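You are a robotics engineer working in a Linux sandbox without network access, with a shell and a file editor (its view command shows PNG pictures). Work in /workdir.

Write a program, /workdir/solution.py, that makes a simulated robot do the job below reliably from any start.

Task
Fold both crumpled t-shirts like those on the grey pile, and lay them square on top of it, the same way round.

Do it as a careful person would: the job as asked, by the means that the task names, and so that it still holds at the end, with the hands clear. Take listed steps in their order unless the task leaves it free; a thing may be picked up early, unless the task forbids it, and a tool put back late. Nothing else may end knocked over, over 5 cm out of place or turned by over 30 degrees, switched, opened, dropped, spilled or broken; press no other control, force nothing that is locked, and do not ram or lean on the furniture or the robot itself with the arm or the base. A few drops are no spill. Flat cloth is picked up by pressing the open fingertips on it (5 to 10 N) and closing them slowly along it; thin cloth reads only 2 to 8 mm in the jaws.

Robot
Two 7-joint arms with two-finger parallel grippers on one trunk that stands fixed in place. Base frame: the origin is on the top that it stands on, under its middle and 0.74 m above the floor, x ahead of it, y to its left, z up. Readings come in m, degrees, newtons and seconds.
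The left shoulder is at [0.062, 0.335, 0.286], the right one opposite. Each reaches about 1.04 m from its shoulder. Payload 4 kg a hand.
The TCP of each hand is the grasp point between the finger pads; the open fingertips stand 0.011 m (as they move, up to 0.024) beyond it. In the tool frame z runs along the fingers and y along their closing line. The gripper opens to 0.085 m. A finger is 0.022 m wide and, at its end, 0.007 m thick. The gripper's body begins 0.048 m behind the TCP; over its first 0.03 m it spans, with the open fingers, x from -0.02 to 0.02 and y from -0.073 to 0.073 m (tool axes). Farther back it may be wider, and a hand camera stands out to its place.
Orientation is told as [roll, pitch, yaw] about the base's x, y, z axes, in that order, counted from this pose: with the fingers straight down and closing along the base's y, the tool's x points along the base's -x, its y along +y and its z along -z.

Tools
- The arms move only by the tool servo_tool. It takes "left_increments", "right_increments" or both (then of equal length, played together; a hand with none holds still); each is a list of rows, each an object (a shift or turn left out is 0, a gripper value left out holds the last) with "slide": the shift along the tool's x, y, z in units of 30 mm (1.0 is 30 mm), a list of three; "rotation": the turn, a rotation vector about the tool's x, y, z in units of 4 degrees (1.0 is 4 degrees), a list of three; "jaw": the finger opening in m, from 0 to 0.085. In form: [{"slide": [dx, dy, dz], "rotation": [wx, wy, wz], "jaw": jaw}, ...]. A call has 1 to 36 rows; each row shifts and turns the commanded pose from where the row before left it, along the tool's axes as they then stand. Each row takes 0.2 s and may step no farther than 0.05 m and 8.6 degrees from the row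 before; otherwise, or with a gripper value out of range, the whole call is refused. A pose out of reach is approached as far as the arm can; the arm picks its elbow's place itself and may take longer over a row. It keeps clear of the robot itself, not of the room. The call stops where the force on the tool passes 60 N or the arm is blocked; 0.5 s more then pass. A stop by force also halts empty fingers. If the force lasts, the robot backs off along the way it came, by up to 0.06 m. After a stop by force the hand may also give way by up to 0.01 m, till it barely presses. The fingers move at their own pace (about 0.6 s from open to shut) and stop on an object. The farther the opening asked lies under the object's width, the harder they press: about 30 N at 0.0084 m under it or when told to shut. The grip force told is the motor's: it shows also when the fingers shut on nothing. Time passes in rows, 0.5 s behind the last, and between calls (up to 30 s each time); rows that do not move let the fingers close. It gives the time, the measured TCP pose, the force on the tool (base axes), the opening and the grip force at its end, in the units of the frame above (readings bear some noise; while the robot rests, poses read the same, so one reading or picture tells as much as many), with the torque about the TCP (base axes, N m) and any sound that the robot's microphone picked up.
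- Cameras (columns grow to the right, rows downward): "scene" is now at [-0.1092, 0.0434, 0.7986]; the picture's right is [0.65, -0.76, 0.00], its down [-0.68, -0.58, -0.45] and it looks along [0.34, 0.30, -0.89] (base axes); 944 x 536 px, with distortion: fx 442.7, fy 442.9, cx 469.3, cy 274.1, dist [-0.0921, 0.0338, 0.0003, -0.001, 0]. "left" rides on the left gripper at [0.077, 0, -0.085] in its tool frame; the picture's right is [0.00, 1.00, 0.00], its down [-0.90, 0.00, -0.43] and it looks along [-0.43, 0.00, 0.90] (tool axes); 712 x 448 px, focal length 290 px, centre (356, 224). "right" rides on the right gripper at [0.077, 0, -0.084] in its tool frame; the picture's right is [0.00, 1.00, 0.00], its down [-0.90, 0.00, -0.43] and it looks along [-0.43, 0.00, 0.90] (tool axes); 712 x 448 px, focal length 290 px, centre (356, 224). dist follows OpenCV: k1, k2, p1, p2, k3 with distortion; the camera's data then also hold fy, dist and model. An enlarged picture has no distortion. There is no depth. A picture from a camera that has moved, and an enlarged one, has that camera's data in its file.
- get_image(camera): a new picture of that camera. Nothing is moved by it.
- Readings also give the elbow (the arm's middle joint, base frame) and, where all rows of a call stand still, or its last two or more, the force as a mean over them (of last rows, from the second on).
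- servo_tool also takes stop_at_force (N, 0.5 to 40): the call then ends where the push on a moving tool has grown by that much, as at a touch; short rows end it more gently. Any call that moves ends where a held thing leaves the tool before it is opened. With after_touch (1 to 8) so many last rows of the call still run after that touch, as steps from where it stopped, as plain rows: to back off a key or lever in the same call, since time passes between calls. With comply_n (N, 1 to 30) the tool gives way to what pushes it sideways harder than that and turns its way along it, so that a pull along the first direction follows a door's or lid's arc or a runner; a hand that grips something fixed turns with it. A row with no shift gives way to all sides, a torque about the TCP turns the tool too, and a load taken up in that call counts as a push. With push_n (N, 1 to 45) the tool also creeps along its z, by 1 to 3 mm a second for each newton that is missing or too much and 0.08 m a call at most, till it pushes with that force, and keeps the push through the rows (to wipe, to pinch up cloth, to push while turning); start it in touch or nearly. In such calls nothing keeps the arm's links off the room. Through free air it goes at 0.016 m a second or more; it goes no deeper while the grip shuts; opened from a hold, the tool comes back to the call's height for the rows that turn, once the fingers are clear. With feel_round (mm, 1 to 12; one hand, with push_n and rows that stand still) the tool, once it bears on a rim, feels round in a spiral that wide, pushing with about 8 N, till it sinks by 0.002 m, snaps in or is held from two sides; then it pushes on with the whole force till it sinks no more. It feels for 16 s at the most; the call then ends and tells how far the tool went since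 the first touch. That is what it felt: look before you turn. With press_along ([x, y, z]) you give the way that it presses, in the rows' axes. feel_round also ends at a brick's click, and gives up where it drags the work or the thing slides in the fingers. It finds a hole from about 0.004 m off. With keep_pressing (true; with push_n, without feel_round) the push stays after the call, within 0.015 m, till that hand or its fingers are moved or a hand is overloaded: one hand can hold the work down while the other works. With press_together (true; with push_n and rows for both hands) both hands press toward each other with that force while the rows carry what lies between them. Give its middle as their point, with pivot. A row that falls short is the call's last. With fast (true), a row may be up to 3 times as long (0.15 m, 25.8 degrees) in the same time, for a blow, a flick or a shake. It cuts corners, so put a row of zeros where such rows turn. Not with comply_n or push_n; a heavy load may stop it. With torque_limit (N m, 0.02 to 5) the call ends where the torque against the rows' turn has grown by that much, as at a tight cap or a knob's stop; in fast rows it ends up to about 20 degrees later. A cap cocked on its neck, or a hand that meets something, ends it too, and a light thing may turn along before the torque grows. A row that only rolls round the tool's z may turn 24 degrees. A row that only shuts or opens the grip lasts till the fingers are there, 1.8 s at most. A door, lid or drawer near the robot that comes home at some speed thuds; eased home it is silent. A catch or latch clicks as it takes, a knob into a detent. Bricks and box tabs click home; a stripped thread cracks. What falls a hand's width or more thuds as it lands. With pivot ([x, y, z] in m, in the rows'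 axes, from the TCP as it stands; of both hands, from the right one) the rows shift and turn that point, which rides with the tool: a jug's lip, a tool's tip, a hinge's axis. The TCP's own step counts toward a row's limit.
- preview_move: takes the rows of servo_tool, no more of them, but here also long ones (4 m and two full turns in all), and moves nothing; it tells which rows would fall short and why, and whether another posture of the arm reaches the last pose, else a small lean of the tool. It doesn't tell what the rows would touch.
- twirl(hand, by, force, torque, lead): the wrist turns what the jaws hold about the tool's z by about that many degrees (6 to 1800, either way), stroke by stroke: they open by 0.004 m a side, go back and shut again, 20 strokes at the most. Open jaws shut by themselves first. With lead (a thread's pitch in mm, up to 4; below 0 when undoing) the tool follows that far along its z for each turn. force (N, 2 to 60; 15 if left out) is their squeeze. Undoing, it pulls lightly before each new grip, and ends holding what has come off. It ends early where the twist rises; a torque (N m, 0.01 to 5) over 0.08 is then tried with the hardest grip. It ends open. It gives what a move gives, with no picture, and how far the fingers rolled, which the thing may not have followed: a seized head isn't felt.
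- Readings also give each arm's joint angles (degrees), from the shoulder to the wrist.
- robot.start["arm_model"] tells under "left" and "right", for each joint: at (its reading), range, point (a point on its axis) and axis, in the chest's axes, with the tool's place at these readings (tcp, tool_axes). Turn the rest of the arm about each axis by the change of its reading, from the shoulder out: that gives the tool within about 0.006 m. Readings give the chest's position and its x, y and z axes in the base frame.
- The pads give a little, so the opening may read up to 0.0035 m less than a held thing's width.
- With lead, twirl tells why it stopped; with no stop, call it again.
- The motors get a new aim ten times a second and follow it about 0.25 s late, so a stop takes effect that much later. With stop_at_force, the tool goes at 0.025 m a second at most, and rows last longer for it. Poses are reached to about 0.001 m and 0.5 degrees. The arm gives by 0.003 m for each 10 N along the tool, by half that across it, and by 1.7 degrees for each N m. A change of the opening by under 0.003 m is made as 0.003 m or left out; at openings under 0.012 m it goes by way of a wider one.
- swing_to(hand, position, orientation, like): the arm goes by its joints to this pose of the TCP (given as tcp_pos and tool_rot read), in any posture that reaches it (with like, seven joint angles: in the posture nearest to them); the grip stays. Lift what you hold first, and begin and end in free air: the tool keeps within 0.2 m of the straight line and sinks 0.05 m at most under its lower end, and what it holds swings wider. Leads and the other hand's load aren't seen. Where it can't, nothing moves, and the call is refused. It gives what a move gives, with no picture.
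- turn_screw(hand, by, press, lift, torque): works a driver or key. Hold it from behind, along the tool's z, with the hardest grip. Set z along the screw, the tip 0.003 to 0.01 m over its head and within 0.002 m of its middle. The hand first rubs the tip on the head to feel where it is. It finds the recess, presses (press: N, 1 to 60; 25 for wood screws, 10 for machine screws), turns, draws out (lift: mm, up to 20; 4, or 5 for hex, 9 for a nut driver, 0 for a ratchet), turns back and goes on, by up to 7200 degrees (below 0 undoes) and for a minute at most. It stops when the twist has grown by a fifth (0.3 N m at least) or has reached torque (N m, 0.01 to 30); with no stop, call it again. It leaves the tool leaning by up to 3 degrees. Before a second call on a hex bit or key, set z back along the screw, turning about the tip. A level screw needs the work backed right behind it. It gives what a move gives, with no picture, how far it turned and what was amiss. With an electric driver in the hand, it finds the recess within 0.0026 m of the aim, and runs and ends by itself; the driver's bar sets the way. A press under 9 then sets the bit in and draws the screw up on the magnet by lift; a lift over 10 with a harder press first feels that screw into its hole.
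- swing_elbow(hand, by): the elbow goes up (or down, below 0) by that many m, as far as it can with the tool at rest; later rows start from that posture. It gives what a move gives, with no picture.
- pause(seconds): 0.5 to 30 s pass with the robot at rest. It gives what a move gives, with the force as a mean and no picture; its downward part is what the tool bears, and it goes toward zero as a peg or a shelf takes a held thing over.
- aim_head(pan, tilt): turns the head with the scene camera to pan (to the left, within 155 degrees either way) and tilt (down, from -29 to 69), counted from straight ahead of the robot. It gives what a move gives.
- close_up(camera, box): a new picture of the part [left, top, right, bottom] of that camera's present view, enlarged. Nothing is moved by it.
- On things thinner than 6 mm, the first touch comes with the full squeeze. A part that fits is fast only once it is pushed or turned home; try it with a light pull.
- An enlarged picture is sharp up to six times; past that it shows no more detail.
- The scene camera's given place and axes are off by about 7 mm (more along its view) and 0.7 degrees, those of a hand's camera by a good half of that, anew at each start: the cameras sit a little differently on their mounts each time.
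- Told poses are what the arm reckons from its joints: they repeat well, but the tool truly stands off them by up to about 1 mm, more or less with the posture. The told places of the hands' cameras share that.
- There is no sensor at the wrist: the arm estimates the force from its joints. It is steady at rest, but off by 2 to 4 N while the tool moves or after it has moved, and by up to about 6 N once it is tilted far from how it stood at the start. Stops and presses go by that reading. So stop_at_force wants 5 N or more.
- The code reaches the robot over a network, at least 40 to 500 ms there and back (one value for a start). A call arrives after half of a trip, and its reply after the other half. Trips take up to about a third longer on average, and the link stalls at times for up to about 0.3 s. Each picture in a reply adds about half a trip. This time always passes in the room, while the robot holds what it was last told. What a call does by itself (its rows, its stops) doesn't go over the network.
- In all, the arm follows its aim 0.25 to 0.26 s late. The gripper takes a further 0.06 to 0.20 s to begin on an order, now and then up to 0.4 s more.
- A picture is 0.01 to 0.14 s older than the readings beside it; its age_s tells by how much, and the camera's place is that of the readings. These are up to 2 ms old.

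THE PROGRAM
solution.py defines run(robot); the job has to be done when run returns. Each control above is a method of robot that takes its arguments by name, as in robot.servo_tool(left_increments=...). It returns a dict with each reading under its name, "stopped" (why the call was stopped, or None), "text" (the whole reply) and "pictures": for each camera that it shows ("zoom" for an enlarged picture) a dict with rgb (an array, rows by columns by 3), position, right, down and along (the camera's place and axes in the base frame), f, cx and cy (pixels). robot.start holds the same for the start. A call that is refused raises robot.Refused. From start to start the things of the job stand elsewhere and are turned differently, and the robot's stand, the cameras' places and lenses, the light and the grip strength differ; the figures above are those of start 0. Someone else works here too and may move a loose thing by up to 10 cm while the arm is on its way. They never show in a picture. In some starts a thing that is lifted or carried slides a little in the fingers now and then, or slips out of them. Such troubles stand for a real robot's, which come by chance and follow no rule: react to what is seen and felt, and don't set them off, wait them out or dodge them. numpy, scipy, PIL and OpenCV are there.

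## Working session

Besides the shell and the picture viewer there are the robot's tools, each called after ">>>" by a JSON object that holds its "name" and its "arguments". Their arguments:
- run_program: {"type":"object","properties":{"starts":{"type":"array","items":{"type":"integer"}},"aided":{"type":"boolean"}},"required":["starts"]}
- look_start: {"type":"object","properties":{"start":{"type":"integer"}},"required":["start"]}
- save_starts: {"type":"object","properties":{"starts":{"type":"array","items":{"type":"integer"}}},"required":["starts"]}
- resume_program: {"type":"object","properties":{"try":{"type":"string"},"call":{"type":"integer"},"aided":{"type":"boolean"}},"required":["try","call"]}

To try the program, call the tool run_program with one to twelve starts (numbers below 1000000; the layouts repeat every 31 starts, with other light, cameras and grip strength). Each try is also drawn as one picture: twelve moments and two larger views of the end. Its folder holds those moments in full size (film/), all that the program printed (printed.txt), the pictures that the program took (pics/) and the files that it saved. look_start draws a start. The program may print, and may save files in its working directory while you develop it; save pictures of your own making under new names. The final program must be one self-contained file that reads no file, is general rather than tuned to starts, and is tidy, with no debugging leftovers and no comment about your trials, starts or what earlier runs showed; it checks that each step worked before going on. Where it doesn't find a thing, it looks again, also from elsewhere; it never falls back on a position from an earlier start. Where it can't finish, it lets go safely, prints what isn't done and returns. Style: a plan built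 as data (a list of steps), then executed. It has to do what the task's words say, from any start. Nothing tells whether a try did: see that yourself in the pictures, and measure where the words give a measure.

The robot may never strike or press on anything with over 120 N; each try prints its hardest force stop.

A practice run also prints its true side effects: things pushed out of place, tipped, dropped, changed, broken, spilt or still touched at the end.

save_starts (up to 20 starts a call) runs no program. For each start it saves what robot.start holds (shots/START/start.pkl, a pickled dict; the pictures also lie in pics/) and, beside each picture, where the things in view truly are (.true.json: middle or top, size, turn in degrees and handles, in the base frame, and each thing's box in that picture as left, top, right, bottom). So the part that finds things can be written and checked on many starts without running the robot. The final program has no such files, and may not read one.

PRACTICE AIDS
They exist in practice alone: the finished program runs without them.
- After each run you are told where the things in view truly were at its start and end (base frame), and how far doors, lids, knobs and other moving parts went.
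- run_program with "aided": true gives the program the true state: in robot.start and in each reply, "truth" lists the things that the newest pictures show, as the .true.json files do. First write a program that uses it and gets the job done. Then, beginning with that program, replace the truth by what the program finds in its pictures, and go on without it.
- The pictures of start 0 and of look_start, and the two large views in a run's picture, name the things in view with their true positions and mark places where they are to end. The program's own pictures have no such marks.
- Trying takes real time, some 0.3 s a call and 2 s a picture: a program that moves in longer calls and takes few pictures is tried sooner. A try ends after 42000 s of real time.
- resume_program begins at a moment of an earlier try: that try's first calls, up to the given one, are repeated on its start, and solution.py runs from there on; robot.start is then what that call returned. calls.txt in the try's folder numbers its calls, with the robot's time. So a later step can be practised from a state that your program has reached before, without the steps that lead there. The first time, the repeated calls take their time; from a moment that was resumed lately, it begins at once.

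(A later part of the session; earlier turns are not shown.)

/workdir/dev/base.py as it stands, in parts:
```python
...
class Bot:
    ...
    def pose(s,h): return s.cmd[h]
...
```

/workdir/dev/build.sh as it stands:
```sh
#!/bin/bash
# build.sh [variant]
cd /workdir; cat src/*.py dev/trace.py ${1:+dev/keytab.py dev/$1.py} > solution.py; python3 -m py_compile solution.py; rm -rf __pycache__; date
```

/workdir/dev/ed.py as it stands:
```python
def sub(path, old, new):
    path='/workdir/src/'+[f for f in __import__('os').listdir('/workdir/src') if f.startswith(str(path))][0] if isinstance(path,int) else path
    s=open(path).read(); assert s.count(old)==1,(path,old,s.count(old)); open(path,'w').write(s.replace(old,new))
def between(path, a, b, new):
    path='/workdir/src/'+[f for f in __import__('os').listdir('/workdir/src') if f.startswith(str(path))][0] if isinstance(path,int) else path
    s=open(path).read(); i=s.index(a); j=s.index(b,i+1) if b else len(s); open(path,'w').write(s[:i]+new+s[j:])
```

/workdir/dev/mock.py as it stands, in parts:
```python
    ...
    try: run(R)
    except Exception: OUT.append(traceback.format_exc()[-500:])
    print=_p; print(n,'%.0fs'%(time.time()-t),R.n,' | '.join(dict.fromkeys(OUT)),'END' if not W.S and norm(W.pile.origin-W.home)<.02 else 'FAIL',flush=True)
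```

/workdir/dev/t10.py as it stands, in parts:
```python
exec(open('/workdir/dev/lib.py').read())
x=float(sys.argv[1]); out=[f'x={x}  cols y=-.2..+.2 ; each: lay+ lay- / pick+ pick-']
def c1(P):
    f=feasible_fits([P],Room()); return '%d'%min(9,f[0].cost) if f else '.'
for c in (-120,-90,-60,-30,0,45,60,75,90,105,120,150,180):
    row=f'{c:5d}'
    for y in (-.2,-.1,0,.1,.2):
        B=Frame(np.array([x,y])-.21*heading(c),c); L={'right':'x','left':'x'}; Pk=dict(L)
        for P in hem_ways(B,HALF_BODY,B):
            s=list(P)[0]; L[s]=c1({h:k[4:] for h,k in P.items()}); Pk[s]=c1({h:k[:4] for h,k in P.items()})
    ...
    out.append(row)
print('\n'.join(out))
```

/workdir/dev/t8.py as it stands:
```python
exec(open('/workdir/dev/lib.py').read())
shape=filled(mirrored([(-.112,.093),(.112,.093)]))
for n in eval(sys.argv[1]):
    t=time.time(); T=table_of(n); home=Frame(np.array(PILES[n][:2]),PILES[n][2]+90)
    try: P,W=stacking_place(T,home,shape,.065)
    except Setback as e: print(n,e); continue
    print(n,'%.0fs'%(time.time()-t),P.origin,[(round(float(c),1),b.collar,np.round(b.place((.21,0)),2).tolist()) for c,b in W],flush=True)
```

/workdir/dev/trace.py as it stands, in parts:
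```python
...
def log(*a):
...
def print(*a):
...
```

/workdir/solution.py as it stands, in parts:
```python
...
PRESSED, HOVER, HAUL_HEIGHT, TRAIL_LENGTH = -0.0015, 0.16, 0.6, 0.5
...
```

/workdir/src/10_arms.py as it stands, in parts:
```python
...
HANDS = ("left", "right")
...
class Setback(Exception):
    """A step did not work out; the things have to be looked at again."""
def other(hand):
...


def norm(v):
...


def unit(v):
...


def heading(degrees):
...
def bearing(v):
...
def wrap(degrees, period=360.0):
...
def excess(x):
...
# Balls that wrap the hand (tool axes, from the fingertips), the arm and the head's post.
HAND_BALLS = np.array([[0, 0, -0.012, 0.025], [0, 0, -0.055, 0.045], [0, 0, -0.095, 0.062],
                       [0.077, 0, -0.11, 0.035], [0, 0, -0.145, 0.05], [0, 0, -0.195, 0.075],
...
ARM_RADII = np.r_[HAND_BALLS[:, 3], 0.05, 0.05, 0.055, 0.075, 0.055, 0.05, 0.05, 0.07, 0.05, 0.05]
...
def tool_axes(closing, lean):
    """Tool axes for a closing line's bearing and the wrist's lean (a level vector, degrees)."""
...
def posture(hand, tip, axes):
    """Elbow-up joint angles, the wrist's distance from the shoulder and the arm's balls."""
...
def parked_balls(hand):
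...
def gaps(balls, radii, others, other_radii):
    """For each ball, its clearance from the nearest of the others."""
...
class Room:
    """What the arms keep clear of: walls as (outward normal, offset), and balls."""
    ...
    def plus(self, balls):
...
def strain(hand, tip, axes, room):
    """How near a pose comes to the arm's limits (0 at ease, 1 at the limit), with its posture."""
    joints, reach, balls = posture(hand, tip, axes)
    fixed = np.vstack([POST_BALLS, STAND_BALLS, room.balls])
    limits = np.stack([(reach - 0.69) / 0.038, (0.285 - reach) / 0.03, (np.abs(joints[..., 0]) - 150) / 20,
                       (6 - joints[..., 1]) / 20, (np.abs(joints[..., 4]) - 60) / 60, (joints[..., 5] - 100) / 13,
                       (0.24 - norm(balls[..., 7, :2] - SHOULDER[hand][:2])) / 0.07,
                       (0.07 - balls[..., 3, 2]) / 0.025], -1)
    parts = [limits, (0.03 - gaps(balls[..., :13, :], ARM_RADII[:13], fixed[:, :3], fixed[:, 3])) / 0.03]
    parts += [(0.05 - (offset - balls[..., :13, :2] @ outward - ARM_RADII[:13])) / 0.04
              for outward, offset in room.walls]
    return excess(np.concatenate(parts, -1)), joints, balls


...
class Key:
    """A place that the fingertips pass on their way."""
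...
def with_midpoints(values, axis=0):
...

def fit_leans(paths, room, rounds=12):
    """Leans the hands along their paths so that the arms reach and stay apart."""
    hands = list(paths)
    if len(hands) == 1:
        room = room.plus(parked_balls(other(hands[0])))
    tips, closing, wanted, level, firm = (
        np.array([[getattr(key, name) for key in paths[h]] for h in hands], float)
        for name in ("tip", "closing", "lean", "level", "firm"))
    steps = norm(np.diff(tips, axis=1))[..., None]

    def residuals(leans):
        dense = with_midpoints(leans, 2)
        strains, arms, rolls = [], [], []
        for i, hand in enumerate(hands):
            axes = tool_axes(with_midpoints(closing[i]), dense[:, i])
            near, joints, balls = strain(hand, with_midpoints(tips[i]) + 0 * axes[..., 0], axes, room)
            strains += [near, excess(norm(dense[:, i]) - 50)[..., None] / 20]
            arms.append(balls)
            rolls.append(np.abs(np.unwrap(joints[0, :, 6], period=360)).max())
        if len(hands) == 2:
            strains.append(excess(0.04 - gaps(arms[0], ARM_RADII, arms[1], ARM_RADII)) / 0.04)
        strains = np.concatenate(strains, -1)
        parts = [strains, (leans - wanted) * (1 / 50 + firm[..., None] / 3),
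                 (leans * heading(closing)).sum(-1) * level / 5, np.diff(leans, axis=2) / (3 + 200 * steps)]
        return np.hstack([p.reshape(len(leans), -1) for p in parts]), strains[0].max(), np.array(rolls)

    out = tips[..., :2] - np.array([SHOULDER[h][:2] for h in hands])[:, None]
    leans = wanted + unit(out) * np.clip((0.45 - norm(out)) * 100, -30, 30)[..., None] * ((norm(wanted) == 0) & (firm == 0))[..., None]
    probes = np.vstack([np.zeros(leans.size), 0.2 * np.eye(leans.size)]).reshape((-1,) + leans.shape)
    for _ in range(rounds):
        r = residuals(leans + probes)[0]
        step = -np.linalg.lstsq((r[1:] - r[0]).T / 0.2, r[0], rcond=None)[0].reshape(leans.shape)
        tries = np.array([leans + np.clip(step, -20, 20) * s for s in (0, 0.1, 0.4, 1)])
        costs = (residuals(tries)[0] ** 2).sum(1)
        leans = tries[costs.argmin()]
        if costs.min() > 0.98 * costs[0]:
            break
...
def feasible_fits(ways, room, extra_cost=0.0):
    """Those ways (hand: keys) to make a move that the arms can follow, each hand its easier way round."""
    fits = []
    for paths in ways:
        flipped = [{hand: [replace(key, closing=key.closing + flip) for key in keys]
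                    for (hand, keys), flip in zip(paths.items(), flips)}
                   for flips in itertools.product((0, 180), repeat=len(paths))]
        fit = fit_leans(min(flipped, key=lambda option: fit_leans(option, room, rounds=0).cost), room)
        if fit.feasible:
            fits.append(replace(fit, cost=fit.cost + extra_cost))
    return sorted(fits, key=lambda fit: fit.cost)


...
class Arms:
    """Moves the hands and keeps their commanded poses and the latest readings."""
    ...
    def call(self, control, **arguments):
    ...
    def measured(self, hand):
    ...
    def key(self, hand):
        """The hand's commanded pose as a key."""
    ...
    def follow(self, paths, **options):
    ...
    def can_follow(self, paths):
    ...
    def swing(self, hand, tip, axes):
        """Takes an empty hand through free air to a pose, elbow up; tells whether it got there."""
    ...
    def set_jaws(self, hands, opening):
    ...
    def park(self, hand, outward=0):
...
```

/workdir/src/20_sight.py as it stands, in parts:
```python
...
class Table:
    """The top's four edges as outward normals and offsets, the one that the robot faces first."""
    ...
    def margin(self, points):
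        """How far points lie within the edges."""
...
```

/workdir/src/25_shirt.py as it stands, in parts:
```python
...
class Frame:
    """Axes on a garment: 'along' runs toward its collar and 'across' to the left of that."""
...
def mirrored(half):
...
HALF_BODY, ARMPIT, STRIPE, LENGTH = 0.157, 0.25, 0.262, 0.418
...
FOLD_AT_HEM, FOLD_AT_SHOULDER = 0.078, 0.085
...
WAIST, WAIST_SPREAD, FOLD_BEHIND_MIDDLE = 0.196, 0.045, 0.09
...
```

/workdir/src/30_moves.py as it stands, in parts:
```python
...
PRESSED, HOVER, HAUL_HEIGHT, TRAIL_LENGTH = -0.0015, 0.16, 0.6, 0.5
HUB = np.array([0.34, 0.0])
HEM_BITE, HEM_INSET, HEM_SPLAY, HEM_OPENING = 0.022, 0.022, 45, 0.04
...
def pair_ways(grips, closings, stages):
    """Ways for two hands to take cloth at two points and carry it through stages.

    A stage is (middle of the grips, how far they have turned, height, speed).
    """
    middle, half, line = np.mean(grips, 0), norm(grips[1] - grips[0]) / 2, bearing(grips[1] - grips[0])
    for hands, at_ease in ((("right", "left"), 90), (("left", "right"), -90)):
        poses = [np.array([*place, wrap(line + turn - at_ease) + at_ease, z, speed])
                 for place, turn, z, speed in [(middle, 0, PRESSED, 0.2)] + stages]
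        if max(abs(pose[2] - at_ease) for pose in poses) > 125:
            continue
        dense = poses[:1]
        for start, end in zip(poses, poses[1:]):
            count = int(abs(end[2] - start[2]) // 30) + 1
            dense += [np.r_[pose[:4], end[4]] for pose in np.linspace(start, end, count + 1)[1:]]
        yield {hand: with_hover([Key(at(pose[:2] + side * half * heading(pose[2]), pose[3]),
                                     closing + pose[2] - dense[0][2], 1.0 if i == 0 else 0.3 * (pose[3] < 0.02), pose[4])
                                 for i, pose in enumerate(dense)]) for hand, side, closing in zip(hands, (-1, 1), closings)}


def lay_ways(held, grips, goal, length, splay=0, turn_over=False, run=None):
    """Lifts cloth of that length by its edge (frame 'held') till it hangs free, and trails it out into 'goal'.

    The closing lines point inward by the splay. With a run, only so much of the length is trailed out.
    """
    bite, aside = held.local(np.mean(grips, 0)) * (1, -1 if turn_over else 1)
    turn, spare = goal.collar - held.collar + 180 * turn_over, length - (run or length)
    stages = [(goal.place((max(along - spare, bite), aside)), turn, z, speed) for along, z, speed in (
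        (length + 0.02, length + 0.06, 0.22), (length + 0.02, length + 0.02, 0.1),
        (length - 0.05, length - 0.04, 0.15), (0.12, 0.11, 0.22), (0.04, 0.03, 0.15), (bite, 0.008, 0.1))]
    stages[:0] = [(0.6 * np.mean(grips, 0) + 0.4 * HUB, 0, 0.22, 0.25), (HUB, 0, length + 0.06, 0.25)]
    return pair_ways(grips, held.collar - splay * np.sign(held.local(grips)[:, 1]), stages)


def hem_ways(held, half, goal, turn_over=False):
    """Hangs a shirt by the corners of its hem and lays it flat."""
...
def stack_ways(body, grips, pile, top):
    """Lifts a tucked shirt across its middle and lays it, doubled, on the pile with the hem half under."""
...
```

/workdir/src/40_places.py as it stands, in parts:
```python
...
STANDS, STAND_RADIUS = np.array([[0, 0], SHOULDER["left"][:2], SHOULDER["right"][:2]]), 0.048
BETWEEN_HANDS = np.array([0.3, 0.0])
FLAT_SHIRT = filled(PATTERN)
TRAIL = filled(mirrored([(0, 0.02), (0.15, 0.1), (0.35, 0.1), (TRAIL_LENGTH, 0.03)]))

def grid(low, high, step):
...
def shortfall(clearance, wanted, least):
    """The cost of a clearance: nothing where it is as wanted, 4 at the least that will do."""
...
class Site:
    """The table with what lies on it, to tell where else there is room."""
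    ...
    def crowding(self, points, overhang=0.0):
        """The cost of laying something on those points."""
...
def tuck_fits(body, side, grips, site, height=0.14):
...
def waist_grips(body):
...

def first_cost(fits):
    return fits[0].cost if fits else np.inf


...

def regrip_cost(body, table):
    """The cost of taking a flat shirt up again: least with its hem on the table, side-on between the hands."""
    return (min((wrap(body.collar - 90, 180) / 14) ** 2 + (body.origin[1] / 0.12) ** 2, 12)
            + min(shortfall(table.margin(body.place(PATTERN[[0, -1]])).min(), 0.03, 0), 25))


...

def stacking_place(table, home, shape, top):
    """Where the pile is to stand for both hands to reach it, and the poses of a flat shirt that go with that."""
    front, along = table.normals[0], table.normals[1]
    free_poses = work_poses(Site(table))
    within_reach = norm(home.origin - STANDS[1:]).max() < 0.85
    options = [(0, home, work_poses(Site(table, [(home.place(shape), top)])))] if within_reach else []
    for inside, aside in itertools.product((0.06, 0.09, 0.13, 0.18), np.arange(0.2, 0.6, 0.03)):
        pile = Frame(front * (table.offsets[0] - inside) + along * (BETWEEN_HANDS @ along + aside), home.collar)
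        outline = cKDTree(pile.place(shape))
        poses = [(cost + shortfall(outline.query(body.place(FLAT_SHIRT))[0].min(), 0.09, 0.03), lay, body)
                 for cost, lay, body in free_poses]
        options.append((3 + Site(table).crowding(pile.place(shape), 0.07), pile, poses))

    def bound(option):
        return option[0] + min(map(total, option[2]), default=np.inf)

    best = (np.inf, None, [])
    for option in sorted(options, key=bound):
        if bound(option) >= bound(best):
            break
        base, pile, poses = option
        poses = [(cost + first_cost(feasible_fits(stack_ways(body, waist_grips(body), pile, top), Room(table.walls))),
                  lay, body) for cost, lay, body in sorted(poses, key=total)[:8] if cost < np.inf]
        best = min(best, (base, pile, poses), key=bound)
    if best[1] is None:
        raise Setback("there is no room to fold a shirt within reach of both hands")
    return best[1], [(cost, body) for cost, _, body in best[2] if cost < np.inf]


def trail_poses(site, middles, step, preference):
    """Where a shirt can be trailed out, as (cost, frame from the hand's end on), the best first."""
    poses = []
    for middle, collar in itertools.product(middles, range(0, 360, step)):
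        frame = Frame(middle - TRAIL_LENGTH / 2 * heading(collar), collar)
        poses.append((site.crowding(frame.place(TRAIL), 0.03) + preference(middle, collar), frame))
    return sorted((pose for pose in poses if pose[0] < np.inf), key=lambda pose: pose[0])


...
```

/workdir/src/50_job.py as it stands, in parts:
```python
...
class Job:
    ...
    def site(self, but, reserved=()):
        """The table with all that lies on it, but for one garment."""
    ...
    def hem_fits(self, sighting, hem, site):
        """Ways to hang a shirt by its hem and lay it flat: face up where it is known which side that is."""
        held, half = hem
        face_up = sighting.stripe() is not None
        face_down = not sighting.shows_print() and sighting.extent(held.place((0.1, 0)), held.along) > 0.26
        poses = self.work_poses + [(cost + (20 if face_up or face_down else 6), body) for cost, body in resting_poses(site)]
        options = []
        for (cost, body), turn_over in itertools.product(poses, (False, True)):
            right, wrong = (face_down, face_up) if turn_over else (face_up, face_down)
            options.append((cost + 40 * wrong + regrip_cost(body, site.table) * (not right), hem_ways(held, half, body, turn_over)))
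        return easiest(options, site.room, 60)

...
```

```bash
cd /workdir && export OMP_NUM_THREADS=1 && cat >> dev/lib.py <<'EOF'
def why(fit,room=Room()):
    names=['far','near','j1','j2','j5','j6','wristax','cam']+[f'fix{i}' for i in range(13)]+[f'wall{i}' for _ in room.walls for i in range(13)]; o=[]; B=[]
    for h,K in fit.paths.items():
        s,j,b=strain(h,with_midpoints([k.tip for k in K]),tool_axes(with_midpoints([k.closing for k in K]),with_midpoints([k.lean for k in K])),room.plus(parked_balls(other(h))) if len(fit.paths)==1 else room); B.append(b)
        i,c=np.unravel_index(s.argmax(),s.shape); o.append(f"{h[0]} {names[c]}@{i/2}={s.max():.1f} roll{np.unwrap(j[::2,6],period=360).round().astype(int)} lean{[int(norm(k.lean)) for k in K]}")
    if len(B)==2: g=gaps(B[0],ARM_RADII,B[1],ARM_RADII); i,c=np.unravel_index(g.argmin(),g.shape); o.append(f'gap b{c}@{i/2}={g.min():.3f}')
    return f'{fit.cost:.1f}/{fit.worst:.2f} '+' ; '.join(o)
EOF
cat > /tmp/x.py <<'EOF'
exec(open('/workdir/dev/lib.py').read())
for c,x,y,i,sl in((0,.35,0,0,slice(4)),(90,.35,0,1,slice(4)),(90,.35,0,0,slice(4,99)),(90,.28,.2,1,slice(4,99)),(45,.28,0,0,slice(4,99))):
  B=Frame(np.array([x,y])-.21*heading(c),c); P={h:k[sl] for h,k in list(hem_ways(B,HALF_BODY,B))[i].items()}; print(c,x,y,i)
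  for fl in itertools.product((0,180),repeat=2):
    Q={h:[replace(k,closing=k.closing+f) for k in K] for (h,K),f in zip(P.items(),fl)}
    print('  ',round(fit_leans(Q,Room(),0).cost),why(fit_leans(Q,Room())))
EOF
python3 /tmp/x.py
```

```text
0 0.35 0 0
   92 295.0/1.26 r near@1.0=0.7 roll[59 29 80 97] lean[9, 11, 9, 7] ; l j2@2.5=0.4 roll[-132 -169 -108  -85] lean[13, 19, 12, 8] ; gap b7@1.0=0.033
   93 3.3/0.71 r fix3@1.0=0.7 roll[56 23 78 97] lean[10, 13, 9, 7] ; l fix3@1.0=0.7 roll[54 21 76 96] lean[10, 14, 10, 7] ; gap b7@1.0=0.033
   92 236.5/1.11 r near@1.0=0.6 roll[-127 -164 -102  -83] lean[11, 15, 9, 7] ; l near@1.0=0.6 roll[-128 -164 -103  -83] lean[11, 15, 9, 7] ; gap b7@1.0=0.025
   92 286.7/1.26 r j2@2.5=0.4 roll[-132 -169 -107  -84] lean[13, 19, 11, 8] ; l near@1.0=0.7 roll[58 28 80 97] lean[9, 11, 8, 6] ; gap b7@1.0=0.032
90 0.35 0 1
   67 586.1/1.53 l far@0.0=0.1 roll[83 83 87 96] lean[3, 1, 3, 13] ; r j2@2.5=0.3 roll[133 178 102  74] lean[21, 29, 15, 10] ; gap b8@2.0=0.040
   68 1.7/0.46 l j6@3.0=0.1 roll[84 84 88 96] lean[1, 0, 3, 13] ; r near@1.0=0.5 roll[ -52   -5  -80 -106] lean[19, 26, 14, 10] ; gap b8@2.0=0.046
   67 586.1/1.53 l far@0.0=0.1 roll[-97 -97 -93 -84] lean[3, 1, 3, 13] ; r j2@2.5=0.3 roll[133 178 102  74] lean[21, 29, 15, 10] ; gap b8@2.0=0.040
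   67 1.7/0.46 l j6@3.0=0.1 roll[-96 -96 -92 -84] lean[1, 0, 3, 13] ; r near@1.0=0.5 roll[ -52   -5  -80 -106] lean[19, 26, 14, 9] ; gap b8@2.0=0.041
90 0.35 0 0
   2788 2968.8/2.45 r far@0.0=0.2 roll[172 172 177 198 208 211 209] lean[33, 31, 24, 4, 3, 3, 3] ; l j6@0.0=1.2 roll[-169 -170 -182 -203 -207 -207 -206] lean[5, 7, 11, 1, 1, 1, 3] ; gap b13@5.5=0.038
   1395 1610.2/2.45 r far@0.0=0.2 roll[171 171 176 198 208 211 209] lean[33, 31, 24, 4, 3, 3, 3] ; l j6@0.0=1.2 roll[  9   9  -3 -23 -27 -27 -26] lean[5, 7, 11, 0, 1, 1, 3] ; gap b7@2.0=0.038
   1448 1500.2/2.35 r far@0.0=0.2 roll[-8 -8 -3 18 28 31 29] lean[33, 31, 24, 4, 3, 3, 3] ; l j6@0.0=1.2 roll[-169 -170 -182 -203 -207 -207 -206] lean[5, 7, 11, 1, 1, 1, 3] ; gap b13@5.5=0.038
   55 30.9/1.23 r far@0.0=0.2 roll[-9 -9 -4 18 28 31 29] lean[33, 31, 24, 4, 3, 3, 3] ; l j6@0.0=1.2 roll[ 10  10  -3 -23 -27 -27 -26] lean[5, 7, 11, 0, 1, 1, 3] ; gap b13@5.5=0.038
90 0.28 0.2 1
   133 176.1/2.30 l j6@0.0=1.6 roll[129 123 103  94  89  87  91] lean[53, 48, 35, 4, 2, 2, 1] ; r far@0.0=0.5 roll[ 36  32 111  83 101 112  75] lean[51, 49, 57, 15, 13, 13, 9] ; gap b13@1.5=-0.052
   130 223.4/2.48 l j6@0.0=1.9 roll[143 138 119  97  90  89  91] lean[29, 25, 27, 3, 2, 2, 1] ; r fix10@0.0=0.4 roll[-151 -159 -121 -104  -82  -71 -106] lean[56, 55, 55, 12, 12, 12, 8] ; gap b13@1.0=-0.059
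   132 176.1/2.30 l j6@0.0=1.6 roll[-51 -57 -77 -86 -91 -93 -89] lean[53, 48, 35, 4, 2, 2, 1] ; r far@0.0=0.5 roll[ 36  32 111  83 101 112  75] lean[51, 49, 57, 15, 13, 13, 9] ; gap b13@1.5=-0.052
   129 222.9/2.48 l j6@0.0=1.9 roll[-37 -42 -61 -83 -90 -91 -89] lean[29, 25, 27, 3, 2, 2, 1] ; r fix10@0.0=0.4 roll[-151 -159 -121 -104  -82  -71 -106] lean[56, 55, 55, 12, 12, 12, 8] ; gap b13@1.0=-0.059
45 0.28 0 0
   701 964.5/1.80 r far@0.0=0.2 roll[141 142 144 176 187 188 181] lean[23, 20, 16, 25, 32, 32, 23] ; l fix0@5.5=1.6 roll[-108 -108 -122 -148 -159 -162 -161] lean[4, 4, 9, 37, 47, 47, 37] ; gap b3@4.0=0.016
   77 911.1/1.80 r far@0.0=0.2 roll[141 142 144 175 187 188 179] lean[23, 20, 16, 24, 30, 29, 21] ; l fix0@5.5=1.6 roll[73 72 59 34 24 21 17] lean[4, 3, 9, 36, 43, 41, 37] ; gap b3@4.0=0.025
   700 178.1/1.60 r cam@5.0=0.4 roll[-39 -39 -36 -11  -3  -2  -5] lean[23, 20, 15, 27, 32, 32, 26] ; l fix0@5.5=1.6 roll[-108 -109 -123 -154 -162 -163 -160] lean[5, 5, 10, 41, 54, 53, 38] ; gap b14@5.5=0.026
   76 89.6/1.64 r far@0.0=0.2 roll[-39 -39 -37 -12  -4  -2  -8] lean[23, 20, 15, 22, 26, 25, 17] ; l fix0@5.5=1.6 roll[72 72 58 31 22 20 16] lean[4, 4, 9, 35, 43, 41, 34] ; gap b5@4.0=0.031
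```

```bash
cd /workdir && export OMP_NUM_THREADS=1 && python3 - <<'EOF'
exec(open('dev/ed.py').read())
sub(10,'''def fit_leans(paths, room, rounds=12):
    """Leans the hands along their paths so that the arms reach and stay apart."""''','''def fit_leans(paths, room, rounds=12, guess=None):
    """Leans the hands along their paths so that the arms reach and stay apart; the guess is an earlier fit."""''')
between(10,'    leans = wanted + unit(out)','    probes =','''    leans = wanted + unit(out) * (np.clip((0.45 - norm(out)) * 100, -30, 30) * (firm == 0))[..., None]
    if guess:
        leans = np.array([[key.lean for key in guess.paths[h]] for h in hands])
''')
between(10,'        fit = fit_leans(min(flipped','        if fit.feasible','''        fit = None
        for rounds in (2, 10):
            option = min(flipped, key=lambda option: fit_leans(option, room, 0, fit).cost)
            fit = fit_leans(option, room, rounds, fit)
''')
sub(30,'HUB = np.array([0.34, 0.0])','HUB = np.array([0.38, 0.0])')
sub(30,'(HUB, 0, length + 0.06, 0.25)','(HUB, None, length + 0.06, 0.25)')
between(30,'    A stage is (middle','        if max(abs(pose[2]','''    A stage is (middle of the grips, how far they have turned or None for a turn at ease, height, speed).
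    """
    middle, half, line = np.mean(grips, 0), norm(grips[1] - grips[0]) / 2, bearing(grips[1] - grips[0])
    for hands, at_ease in ((("right", "left"), 90), (("left", "right"), -90)):
        between = (wrap(line - at_ease) + wrap(line + stages[-1][1] - at_ease)) / 4
        poses = [np.array([*place, at_ease + (between if turn is None else wrap(line + turn - at_ease)), z, speed])
                 for place, turn, z, speed in [(middle, 0, PRESSED, 0.2)] + stages]
''')
sub('dev/t10.py',"k[4:]","k[-8:]")
EOF
(python3 dev/t10.py .28 > /tmp/m1 & python3 dev/t10.py .35 >/tmp/m2; wait); paste /tmp/m1 /tmp/m2
```

```text
x=0.28  cols y=-.2..+.2 ; each: lay+ lay- / pick+ pick-	x=0.35  cols y=-.2..+.2 ; each: lay+ lay- / pick+ pick-
 -120   ../00   .5/00   .4/00   33/10   26/.0	 -120   .6/00   .1/00   81/00   21/10   25/.1
  -90   .6/00   .4/01   .3/02   95/6.   95/..	  -90   .3/00   .2/00   .1/01   42/12   24/3.
  -60   96/.0   ../..   78/0.   46/12   ../..	  -60   55/00   55/10   33/00   1./02   79/..
  -30   5x/2x   5x/.x   .x/.x   6x/4x   2x/1x	  -30   4x/2x   3x/.x   3x/.x   1x/0x   2x/2x
    0   .x/.x   8x/.x   3x/.x   8x/.x   .x/.x	    0   3x/2x   4x/.x   1x/2x   4x/.x   3x/2x
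   45   .x/.x   1x/0x   .x/.x   9x/.x   8x/.x	   45   3x/2x   1x/0x   3x/1x   3x/1x   4x/0x
   60   ../..   46/12   77/0.   ../..   96/.0	   60   69/..   1./02   35/00   55/10   55/00
   75   ../..   8./4.   .3/0.   .5/1.   .7/..	   75   36/4.   35/0.   63/00   93/00   94/00
   90   85/..   9./5.   .3/0.   .4/01   .6/00	   90   24/3.   42/12   .1/01   .2/00   .3/00
  105   34/.2   52/11   .2/01   .7/00   ../00	  105   24/4.   41/01   .0/00   .1/00   .4/00
  120   26/.0   33/10   .4/00   .5/00   ../00	  120   25/.1   21/20   81/00   .1/00   .6/00
  150   x./x0   x9/x0   x./x0   x./x0   x./x0	  150   x./x0   x7/x0   x./x0   x./x0   x./x0
  180   x./x0   x./x0   x./x0   x./x0   x./x0	  180   x./x0   x./x0   x./x0   x./x0   x./x0
```

```bash
cd /workdir && export OMP_NUM_THREADS=1 && sed -i 's/OUT.append(traceback.format_exc()\[-500:\])/OUT.append("LOOP" if "len(shirt.moves)" in traceback.format_exc() else traceback.format_exc()[-500:])/' dev/mock.py; (timeout 550 python3 dev/mock.py 1,19,8 1| cut -c1-500 &  timeout 550 python3 dev/mock.py 0,2,28 | cut -c1-500; wait)
```

```text
0 129s 243 set_ 8/0.9[0.01 0.75] | haul 4/0.9[ 0.3  -0.01] | ends 4/0.4 | hem 14/0.7 c285[ 0.3  -0.11] | hem 19/0.4 c75[0.28 0.07] | tuck 2/0.3 | tuck 0/0.2 | tow l0/0.0 | stac 13/0.6[0.33 0.5 ] | haul 12/0.9[0.35 0.08] | tuck 2/0.6 | tuck 0/0.1 | stac 20/1.0[0.33 0.5 ] | pus l2/0.5 | pus l3/0.5 END
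2 189s 206 haul 1/0.2[ 0.33 -0.04] | ends 2/0.2 | hem 12/0.5 c90[0.26 0.07] | tuck 2/0.2 | tuck 0/0.2 | tow l0/0.0 | stac 12/0.4[0.38 0.47] | haul 4/0.6[ 0.33 -0.  ] | ends 2/0.1 | stac 11/0.4[0.38 0.47] | pus l0/0.1 END
28 163s 108 haul 5/0.5[ 0.37 -0.24] | ends 4/0.2 | hem 15/0.6 c270[ 0.34 -0.19] | hem 23/0.3 c30[ 0.35 -0.21] | hem 23/0.8 c30[ 0.35 -0.21] | ends 4/0.4 | LOOP FAIL
1 96s 119 set_ 5/0.5[0.4  0.61] | haul 2/0.2[0.29 0.04] | ends 4/0.3 | hem 15/0.3 c255[0.34 0.07] | hem 20/0.7 c225[0.31 0.07] | hem 19/0.7 c225[0.31 0.07] | ends 3/0.3 | LOOP FAIL
19 189s 234 set_ 8/0.7[ 0.2  -0.54] | haul 3/0.5[0.33 0.  ] | ends 2/0.1 | hem 12/0.5 c90[0.28 0.13] | tuck 4/0.7 | tuck 0/0.2 | tow l0/0.0 | stac 11/0.5[0.38 0.47] | haul 7/0.7[0.33 0.04] | ends 3/0.2 | hem 12/0.5 c90[0.26 0.07] | tuck 2/0.2 | stac 11/0.4[0.38 0.47] | pus r0/0.4 | pus l2/0.4 END
8 201s 242 set_ 25/0.8[-0.1   0.72] | haul 3/0.7[0.29 0.08] | ends 4/0.4 | hem 14/0.7 c285[ 0.3  -0.11] | hem 19/0.4 c75[0.28 0.07] | tuck 2/0.3 | tuck 0/0.2 | tow l0/0.0 | stac 13/0.6[0.33 0.5 ] | haul 26/0.9[0.29 0.08] | ends 5/0.5 | tuck 2/0.6 | tuck 0/0.1 | stac 21/1.0[0.33 0.5 ] | pus l2/0.4 | pus l3/0.5 END
```

```bash
cd /workdir && export OMP_NUM_THREADS=1 && python3 - <<'EOF'
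exec(open('dev/ed.py').read())
between(40,'def first_cost(','def regrip_cost(','''def ease(fits):
    """The cost of the best of some fits, more where the cloth has to lie just so for it."""
    return min((fit.cost + 40 * excess(fit.worst - 0.7) for fit in fits), default=np.inf)


def first(item):
    return item[0]


def work_poses(site, collars):
    """Poses in which both hands can lay a shirt flat and tuck its sides, as (cost, cost of laying it so, frame)."""
    for collar in collars:
        frames = [Frame(middle - LENGTH / 2 * heading(collar), collar) for middle in grid((0.2, -0.24), (0.42, 0.25), 0.015)]
        costs = np.array([site.crowding(frame.place(FLAT_SHIRT), 0.2)
                          + shortfall(site.table.margin(frame.place(TUCKED_SHIRT)).min(), 0.06, -0.005)
                          + (norm(frame.place((LENGTH / 2, 0)) - HUB) / 0.2) ** 2 for frame in frames])
        origins = np.array([frame.origin for frame in frames])
        for _ in range(4):
            cost, body = costs.min(), frames[costs.argmin()]
            costs[norm(origins - body.origin) < 0.04] = np.inf
            for side in (-1, 1):
                grips = body.place([(0.035, side * FOLD_AT_HEM), (0.35, side * FOLD_AT_SHOULDER)])
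                cost += cost < np.inf and ease(tuck_fits(body, side, grips, site)) / 2
            if cost < np.inf:
                yield cost, ease(feasible_fits(hem_ways(body, HALF_BODY, body), site.room)) / 2, body


''')
between(40,'def stacking_place(','def trail_poses(','''def stacking_place(table, home, shape, top):
    """Where the pile is to stand for both hands to reach it, and the poses of a flat shirt that go with that."""
    site, (front, along) = Site(table), table.normals[:2]
    piles = [Frame(front * (table.offsets[0] - inside) + along * (BETWEEN_HANDS @ along + aside), home.collar)
             for inside, aside in itertools.product((0.06, 0.09, 0.13, 0.18), np.arange(0.35, 0.6, 0.03))]
    piles = [(site.crowding(pile.place(shape), 0.07) - 2 * (pile is home), pile) for pile in [home] + piles]

    def stacking(body, pile):
        return ease(feasible_fits(stack_ways(body, waist_grips(body), pile, top), site.room))

    turning = {collar: stacking(Frame(HUB - WAIST * heading(collar), collar), Frame(HUB + 0.45 * along, home.collar))
               for collar in range(0, 360, 15)}
    poses = list(work_poses(site, [collar for collar in turning if turning[collar] < min(turning.values()) + 12]))
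    options = []
    for base, pile in piles:
        outline = cKDTree(pile.place(shape))
        beside = [(cost + shortfall(outline.query(body.place(FLAT_SHIRT))[0].min(), 0.09, 0.03), lay, body)
                  for cost, lay, body in poses]
        beside.sort(key=lambda pose: pose[0] + pose[1] + turning[pose[2].collar])
        reach = shortfall(-norm(pile.origin - STANDS[1:]).max(), -0.75, -1.0)
        options += [(base + reach + cost + lay, pile, beside[:8]) for cost, lay, _ in beside[:1]]
    for cost, pile, beside in sorted(options, key=first)[:6]:
        beside = [(cost + stacking(body, pile), body) for cost, lay, body in beside if cost + lay < np.inf]
        least = min(map(first, beside), default=np.inf)
        if cost + least < np.inf:
            return pile, [(cost - least, body) for cost, body in beside if cost < np.inf]
    raise Setback("there is no room to fold a shirt within reach of both hands")


''')
sub(40,'TRAIL = filled','TUCKED_SHIRT = mirrored([(0, 0.09), (0.39, 0.09)])\nTRAIL = filled')
sub(50,'(20 if face_up or face_down else 6)','(20 if face_up or face_down else 4)')
EOF
(python3 dev/t8.py 23,0,1,7 & python3 dev/t8.py 13,6,5,27,30; wait)
```

```text
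23 22s [0.33 0.44] [(4.7, 105, [0.3, 0.08]), (11.2, 60, [0.28, -0.06]), (0.0, 105, [0.26, 0.08]), (0.0, 75, [0.28, 0.05])]
13 23s [0.28 0.44] [(0.4, 105, [0.26, 0.06]), (11.9, 60, [0.25, -0.06]), (18.9, 60, [0.22, -0.09]), (3.4, 90, [0.28, 0.11]), (0.7, 90, [0.25, 0.08]), (0.0, 90, [0.25, 0.03])]
0 20s [0.28 0.44] [(0.0, 105, [0.26, 0.08]), (7.7, 60, [0.28, -0.01]), (19.9, 60, [0.23, -0.09]), (1.9, 75, [0.28, 0.06])]
6 there is no room to fold a shirt within reach of both hands
5 38s [0.687 0.362] [(7.4, 60, [0.37, 0.14]), (1.4, 75, [0.35, 0.18]), (16.9, 60, [0.4, 0.17]), (0.8, 60, [0.34, 0.11]), (1.8, 105, [0.32, 0.18]), (15.8, 60, [0.32, 0.15]), (0.0, 105, [0.29, 0.15])]
1 37s [0.687 0.362] [(6.6, 60, [0.37, 0.14]), (0.6, 75, [0.35, 0.18]), (16.1, 60, [0.4, 0.17]), (0.0, 60, [0.34, 0.11]), (1.0, 105, [0.32, 0.18]), (2.1, 210, [0.32, 0.1]), (15.0, 60, [0.32, 0.15])]
27 there is no room to fold a shirt within reach of both hands
30 there is no room to fold a shirt within reach of both hands
7 there is no room to fold a shirt within reach of both hands
```

```bash
cd /workdir && export OMP_NUM_THREADS=1 && python3 - <<'EOF'
exec(open('dev/ed.py').read())
between(40,'    piles = [Frame(front','    options = []\n    for base','''    farthest = min(HUB @ along + 0.55, home.origin @ along + 0.05)
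    piles = [Frame(front * (table.offsets[0] - inside) + along * (farthest - nearer), home.collar)
             for inside, nearer in itertools.product((0.09, 0.06, 0.13, 0.18), np.arange(0, 0.2, 0.025))]

    def stacking(body, pile):
        return ease(feasible_fits(stack_ways(body, waist_grips(body), pile, top), site.room))

    turning = {collar: stacking(Frame(HUB - WAIST * heading(collar), collar), Frame(HUB + 0.2 * along, home.collar))
               for collar in range(0, 360, 15)}
    poses = list(work_poses(Site(table, [(piles[0].place(shape), top)]),
                            [collar for collar in turning if turning[collar] < min(turning.values()) + 16]))
    piles = [(site.crowding(pile.place(shape), 0.07) - 4 * (pile is home), pile) for pile in [home] + piles]
''')
sub(40,'-0.75, -1.0)','-0.8, -1.0)')
EOF
(python3 dev/t8.py 23,0,1,18,2 & python3 dev/t8.py 13,6,5,27,30; wait)
```

```text
13 26s [0.28 0.45] [(0.0, 105, [0.26, 0.06]), (12.2, 60, [0.25, -0.06]), (18.2, 60, [0.22, -0.09])]
23 38s [0.33  0.425] [(5.3, 105, [0.3, 0.08]), (11.0, 60, [0.28, -0.06]), (0.0, 75, [0.28, 0.05]), (3.7, 60, [0.28, -0.01])]
6 there is no room to fold a shirt within reach of both hands
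5 35s [0.688 0.363] [(7.2, 60, [0.37, 0.14]), (1.4, 75, [0.35, 0.18]), (13.0, 60, [0.4, 0.17]), (0.8, 60, [0.34, 0.11]), (1.7, 105, [0.32, 0.18]), (15.8, 60, [0.32, 0.15]), (0.0, 105, [0.29, 0.15])]
0 29s [0.28 0.45] [(0.0, 105, [0.26, 0.08]), (8.2, 60, [0.28, -0.01]), (20.5, 60, [0.23, -0.09]), (2.2, 75, [0.28, 0.06])]
1 35s [0.688 0.363] [(6.4, 60, [0.37, 0.14]), (0.6, 75, [0.35, 0.18]), (12.2, 60, [0.4, 0.17]), (0.0, 60, [0.34, 0.11]), (1.0, 105, [0.32, 0.18]), (1.7, 210, [0.32, 0.1]), (15.1, 60, [0.32, 0.15])]
18 40s [0.329 0.275] [(0.0, 105, [0.33, -0.07])]
27 there is no room to fold a shirt within reach of both hands
30 there is no room to fold a shirt within reach of both hands
2 43s [0.329 0.375] [(30.0, 105, [0.27, -0.15]), (7.4, 60, [0.28, -0.06]), (0.0, 60, [0.28, -0.01])]
```

```bash
cd /workdir && export OMP_NUM_THREADS=1 && cat > dev/t11.py <<'EOF'
exec(open('/workdir/dev/lib.py').read())
x=float(sys.argv[1]); out=[f'x={x} y=-.24..+.24 step .08; tuck- tuck+ lay stack'.ljust(47)]
site=Site(Table(heading(np.arange(4)*90.),np.full(4,1.5)))
def c1(f,o=0): return '%d'%np.clip(ease(f)-o,0,9) if f else '.'
for c in (30,45,60,75,90,105,120,135,150,210,240,255,270):
    row=f'{c:5d}'
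    for y in np.arange(-.24,.25,.08):
        B=Frame(np.array([x,y])-.21*heading(c),c)
        row+='  '+''.join(c1(tuck_fits(B,s,B.place([(0.035,s*FOLD_AT_HEM),(0.35,s*FOLD_AT_SHOULDER)]),site)) for s in(-1,1))+c1(feasible_fits(hem_ways(B,HALF_BODY,B),Room()))+c1(feasible_fits(stack_ways(B,waist_grips(B),Frame(np.array([.3,y+.36]),180),.065),Room()),10)
    out.append(row)
print('\n'.join(out))
EOF
(python3 dev/t11.py .23 > /tmp/m1 & python3 dev/t11.py .29 >/tmp/m2; wait;  python3 dev/t11.py .35 >/tmp/m3); paste /tmp/m1 /tmp/m2 /tmp/m3
```

```text
x=0.23 y=-.24..+.24 step .08; tuck- tuck+ lay stack	x=0.29 y=-.24..+.24 step .08; tuck- tuck+ lay stack	x=0.35 y=-.24..+.24 step .08; tuck- tuck+ lay stack
   30  ..5.  ..9.  29..  ....  ....  42..  13..	   30  9.9.  222.  11..  09..  02..  00..  03..	   30  222.  111.  003.  00..  00..  004.  00..
   45  ....  ..5.  229.  1...  ....  24..  00..	   45  ....  234.  112.  06..  03..  00..  008.	   45  139.  112.  001.  003.  009.  004.  006.
   60  ....  ....  2299  05.7  0..8  19.9  01..	   60  39..  29..  015.  0099  01.7  00..  008.	   60  09..  024.  002.  0035  0056  0059  007.
   75  3...  9...  13..  01.8  09.5  0..6  02..	   75  1...  1...  019.  00.8  0194  02.4  01..	   75  039.  029.  005.  0099  0033  0043  006.
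   90  13..  2...  16..  0198  0295  1..4  1..9	   90  01..  099.  029.  00..  0194  0953  03.7	   90  00..  025.  004.  003.  0023  0132  0155
  105  019.  079.  0.9.  0199  01.3  2..2  4..4	  105  009.  015.  0239  003.  0148  0391  0..3	  105  00..  005.  0029  0017  0022  0140  0352
  120  00..  027.  0.7.  0.99  11.3  39.1  ...3	  120  009.  005.  004.  0059  0072  12.1  1..2	  120  0097  004.  002.  0029  0022  0150  0282
  135  01..  009.  5...  0...  11.3  33.0  ...2	  135  00.9  009.  009.  01.9  00.5  11.0  29.1	  135  00..  0069  003.  0059  0093  0050  02.1
  150  19..  00..  35..  9...  1..9  53.1  ...1	  150  08.9  00..  00..  01.9  00.7  11.0  22.1	  150  00..  00.9  0079  00.8  00.2  00.0  1191
  210  ...9  35..  .1..  .9..  53..  00..  91..	  210  22.9  11..  00..  10..  00.9  00.9  80.7	  210  119.  00..  00..  00.9  0078  00.7  00.1
  240  ...4  93..  11..  .09.  .07.  206.  00..	  240  .1.8  21..  006.  004.  003.  004.  009.	  240  2099  104.  0019  0019  001.  003.  0099
  255  .4.5  .2..  10..  109.  .09.  709.  109.	  255  .0.5  309.  105.  003.  203.  105.  009.	  255  3059  104.  002.  0019  002.  005.  00..
  270  .1.9  .1..  20..  109.  61..  .2..  31..	  270  30.8  905.  109.  00..  209.  909.  10..	  270  1057  103.  002.  003.  005.  205.  009.
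```

```bash
cd /workdir && export OMP_NUM_THREADS=1 && cat > dev/v2.py <<'EOF'
def variant(robot):
    A=Arms(robot)
    for h in HANDS: A.park(h)
    A.set_jaws(HANDS,.055)
    A.call('aim_head',pan=0,tilt=55)
    def keys(a,b,s,cl): return {'left':[Key(np.array([.35,s,.15]),cl,lean=np.array([0,a]))],'right':[Key(np.array([.35,-s,.15]),0,lean=np.array([0,-b]))]}
    K=keys(25,35,.06,0)
    for h in HANDS: log('#',A.swing(h,K[h][0].tip,K[h][0].axes))
    for a,b in ((25,35),(20,25),(20,20),(15,20),(25,10),(15,15),(10,15),(10,10),(5,10)):
        K=keys(a,b,.045,0); ok=A.can_follow(K)
        try: A.follow(K); r=''
        except Setback as e: r=str(e)
        log('#',a,b,ok,r,A.measured('left')[0],A.measured('right')[0],A.readings['left_tool_rot'],A.readings['right_tool_rot'],A.readings['left_contact_force'])
        if (a,b)==(20,20): A.call('close_up',camera='scene',box=[330,130,610,340])
        if r: break
    A.follow(keys(25,35,.08,0))
    for h in HANDS: A.park(h)
    for p in ((.3,.15,.478),(.25,.2,.478),(.215,.23,.478),(.18,.2,.478),(.16,.1,.478)):
        K={'left':[Key(np.array(p),-120)]}; ok=A.can_follow(K)
        try: A.follow(K); r=''
        except Setback as e: r=str(e)
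        log('#',p,ok,r,A.readings['left_joint angles'],posture('left',K['left'][0].tip,K['left'][0].axes)[0].round())
EOF
dev/build.sh v2
```

```text
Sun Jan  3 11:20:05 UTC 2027
```

>>> {"name": "run_program", "arguments": {"starts": [23], "aided": true}}

```text
start 23: the program ran to its end; ended at 60 s after 38 calls; force stops 0; side effects: none; picture: runs/023_start23/film.png
truly, at the start (base frame, m): red t-shirt middle [0.291, -0.217, 0.026], its own corners (two of the hem, then the upper outer ends) [[0.273, -0.212, 0.001], [0.313, -0.265, 0.001], [0.34, -0.299, 0.005], [0.216, -0.152, 0.001]], the middle of its top edge [0.305, -0.331, 0.001], 24% lying open; teal t-shirt middle [0.348, 0.378, 0.026], its own corners (two of the hem, then the upper outer ends) [[0.366, 0.37, 0.001], [0.335, 0.429, 0.001], [0.315, 0.467, 0.005], [0.411, 0.301, 0.001]], the middle of its top edge [0.354, 0.493, 0.001], 24% lying open
truly, at the end (base frame, m): red t-shirt middle [0.291, -0.217, 0.026], its own corners (two of the hem, then the upper outer ends) [[0.273, -0.212, 0.001], [0.313, -0.265, 0.001], [0.34, -0.299, 0.005], [0.216, -0.152, 0.001]], the middle of its top edge [0.305, -0.331, 0.001], 24% lying open; teal t-shirt middle [0.348, 0.378, 0.026], its own corners (two of the hem, then the upper outer ends) [[0.366, 0.37, 0.001], [0.335, 0.429, 0.001], [0.315, 0.467, 0.005], [0.411, 0.301, 0.001]], the middle of its top edge [0.354, 0.493, 0.001], 24% lying open
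```

```bash
cd /workdir && d=$(ls -d runs/* | tail -1); grep '^#' $d/log.txt | cut -c1-260; cp $d/pics/*zoom.png dev/a.png
```

```text
# True
# True
# 25 35 True  [0.35  0.045 0.15 ] [ 0.35  -0.045  0.15 ] [0.2, -24.9, -89.9] [-0.1, 34.9, -90.2] [-0.5, 1.2, 0.5]
# 20 25 True  [0.35  0.045 0.149] [ 0.35  -0.045  0.149] [0.1, -20.2, -89.9] [0.2, 25.0, -90.1] [0.8, -0.2, 1.4]
# 20 20 True  [0.35  0.045 0.15 ] [ 0.35  -0.045  0.15 ] [0.2, -20.3, -89.9] [-0.1, 20.3, -90.2] [0.8, -0.3, 1.2]
# 15 20 True  [0.35  0.045 0.15 ] [ 0.35  -0.045  0.149] [0.2, -15.0, -89.9] [-0.1, 20.3, -90.2] [0.7, -0.3, 0.4]
# 25 10 True  [0.35  0.044 0.15 ] [ 0.35  -0.045  0.15 ] [0.0, -24.9, -90.0] [-0.1, 10.2, -90.2] [-0.3, -1.1, -0.6]
# 15 15 True  [0.35  0.045 0.15 ] [ 0.35  -0.045  0.15 ] [-0.2, -15.2, -89.9] [-0.2, 15.0, -90.1] [1.6, -0.7, -0.4]
# 10 15 True  [0.35  0.045 0.15 ] [ 0.35  -0.045  0.15 ] [-0.1, -10.2, -89.9] [-0.2, 15.0, -90.1] [1.8, -0.1, -1.0]
# 10 10 True  [0.351 0.048 0.149] [ 0.35  -0.047  0.152] [-0.2, -11.2, -89.8] [-0.1, 11.6, -90.3] [0.5, 6.5, -4.6]
# 5 10 True  [0.352 0.05  0.15 ] [ 0.351 -0.05   0.15 ] [0.2, -7.4, -89.8] [-0.1, 12.8, -90.3] [0.2, 14.8, -1.1]
# (0.3, 0.15, 0.478) True  [18.4, 1.0, -18.6, 69.6, 0.4, 109.3, -6.8] [ 37.   1.   0.  70.   0. 109.  -7.]
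# (0.25, 0.2, 0.478) True  [14.8, -8.9, -14.2, 78.1, -2.3, 110.3, 0.4] [ 34.  -9.   0.  78.   0. 110.  -4.]
# (0.215, 0.23, 0.478) True  [13.9, -15.2, -10.7, 82.5, -3.1, 112.0, 4.6] [ 33. -15.   0.  83.   0. 112.  -3.]
# (0.18, 0.2, 0.478) True  [14.8, -16.7, -17.8, 82.7, -5.3, 113.0, -3.9] [ 47. -16.   0.  83.   0. 112. -17.]
# (0.16, 0.1, 0.478) True  [17.3, -7.3, -38.9, 75.3, -4.8, 110.2, -27.6] [ 67.  -6.   0.  76.   0. 110. -37.]
# 38 r46 end
```

View /workdir/dev/a.png

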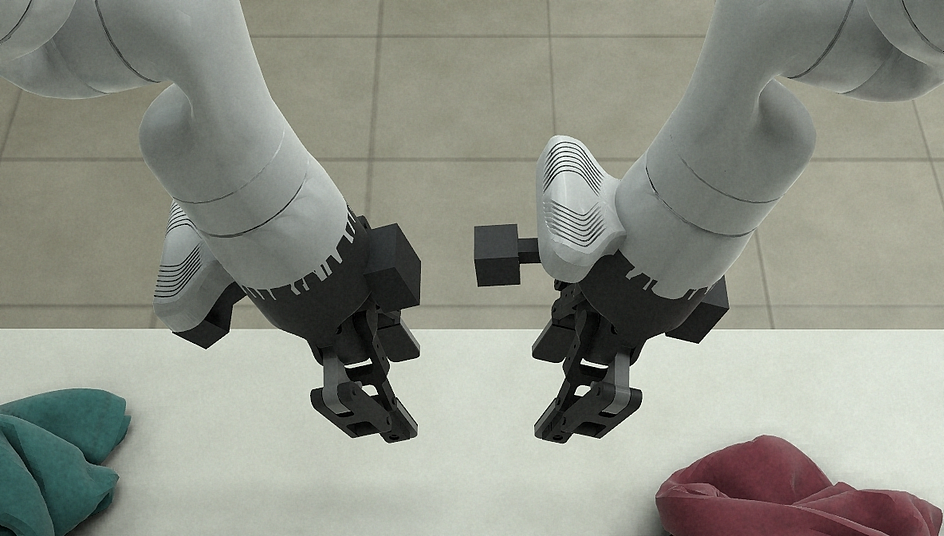

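```bash
cd /workdir && export OMP_NUM_THREADS=1 && python3 - <<'EOF'
exec(open('dev/ed.py').read())
between(10,'HAND_BALLS = ','ARM_RADII','''HAND_BALLS = np.array([[0, 0, -0.015, 0.022], [0, -0.035, -0.08, 0.036], [0, 0.035, -0.08, 0.036],
                       [0.077, 0, -0.11, 0.022], [0, 0, -0.12, 0.045], [0.02, 0, -0.19, 0.063],
                       [0, 0, -0.265, 0.05], [0, 0, -0.333, 0.055]])
''')
sub(10,'(joints[..., 5] - 100) / 13','(joints[..., 5] - 104) / 12')
sub(10,'(6 - joints[..., 1]) / 20','-joints[..., 1] / 22')
sub(10,'excess(0.04 - gaps(arms[0], ARM_RADII, arms[1], ARM_RADII)) / 0.04','excess(0.033 - gaps(arms[0], ARM_RADII, arms[1], ARM_RADII)) / 0.027')
EOF
sed -i 's/Room()),10)/Room()),3)/' dev/t11.py
(python3 dev/t11.py .23 > /tmp/m1 & python3 dev/t11.py .29 >/tmp/m2; wait;  python3 dev/t11.py .35 >/tmp/m3); paste /tmp/m1 /tmp/m2 /tmp/m3
```

```text
x=0.23 y=-.24..+.24 step .08; tuck- tuck+ lay stack	x=0.29 y=-.24..+.24 step .08; tuck- tuck+ lay stack	x=0.35 y=-.24..+.24 step .08; tuck- tuck+ lay stack
   30  ..5.  ..9.  19..  ....  ....  11..  02..	   30  994.  111.  119.  04..  00..  006.  04..	   30  219.  111.  003.  00..  009.  003.  00..
   45  ....  ..2.  229.  1...  ....  12..  009.	   45  9...  232.  111.  09..  02..  00..  006.	   45  139.  111.  001.  004.  00..  003.  005.
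   60  ....  ....  2239  04.6  0..8  0999  01..	   60  39..  29..  0119  0036  02.7  00.9  007.	   60  09..  023.  0018  0015  0036  0048  005.
   75  3...  9...  139.  01.5  0..7  0..8  02..	   75  1...  1...  0149  00.4  0135  02.5  0199	   75  03..  029.  0023  0034  0024  0034  0059
   90  03..  2...  18.5  01.5  02.5  1..6  1..9	   90  01..  099.  0293  00.4  0194  0934  0358	   90  009.  0255  0033  0024  0014  0123  0147
  105  018.  067.  0.88  0194  0194  2..4  4..7	  105  009.  013.  0223  0023  0123  0383  0..6	  105  00..  0037  0012  0003  0013  0123  0346
  120  009.  013.  0.3.  0.64  11.3  29.4  ...6	  120  006.  001.  0014  0013  0013  12.3  1..6	  120  006.  002.  0002  0003  0003  0122  0246
  135  01..  003.  1.9.  0..3  13.2  33.3  ...5	  135  00..  002.  0015  0193  00.2  1192  29.5	  135  00..  002.  0002  0013  0012  0012  02.5
  150  1...  009.  129.  7..3  0..2  21.3  ...5	  150  09..  00..  0053  00.3  00.2  10.2  11.5	  150  00..  00..  0012  0092  00..  00.2  1135
  210  ...9  12..  .0..  .7..  2199  009.  .1..	  210  11..  11..  00..  00..  0059  00.9  90.9	  210  1139  00..  00..  009.  0019  00.2  00.5
  240  ...5  92..  11..  .06.  .039  102.  009.	  240  .1.9  21..  0019  0019  0019  001.  005.	  240  2049  102.  000.  0009  0009  002.  006.
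  255  .4.5  .2..  10..  10.9  .089  607.  108.	  255  .0.9  307.  1029  0029  2029  103.  009.	  255  3049  102.  0019  0009  0019  003.  00..
  270  .1.7  .1..  20..  10.9  71.9  .2..  30..	  270  3059  903.  109.  004.  2099  .09.  10..	  270  1048  1029  001.  0029  0039  203.  00..
```

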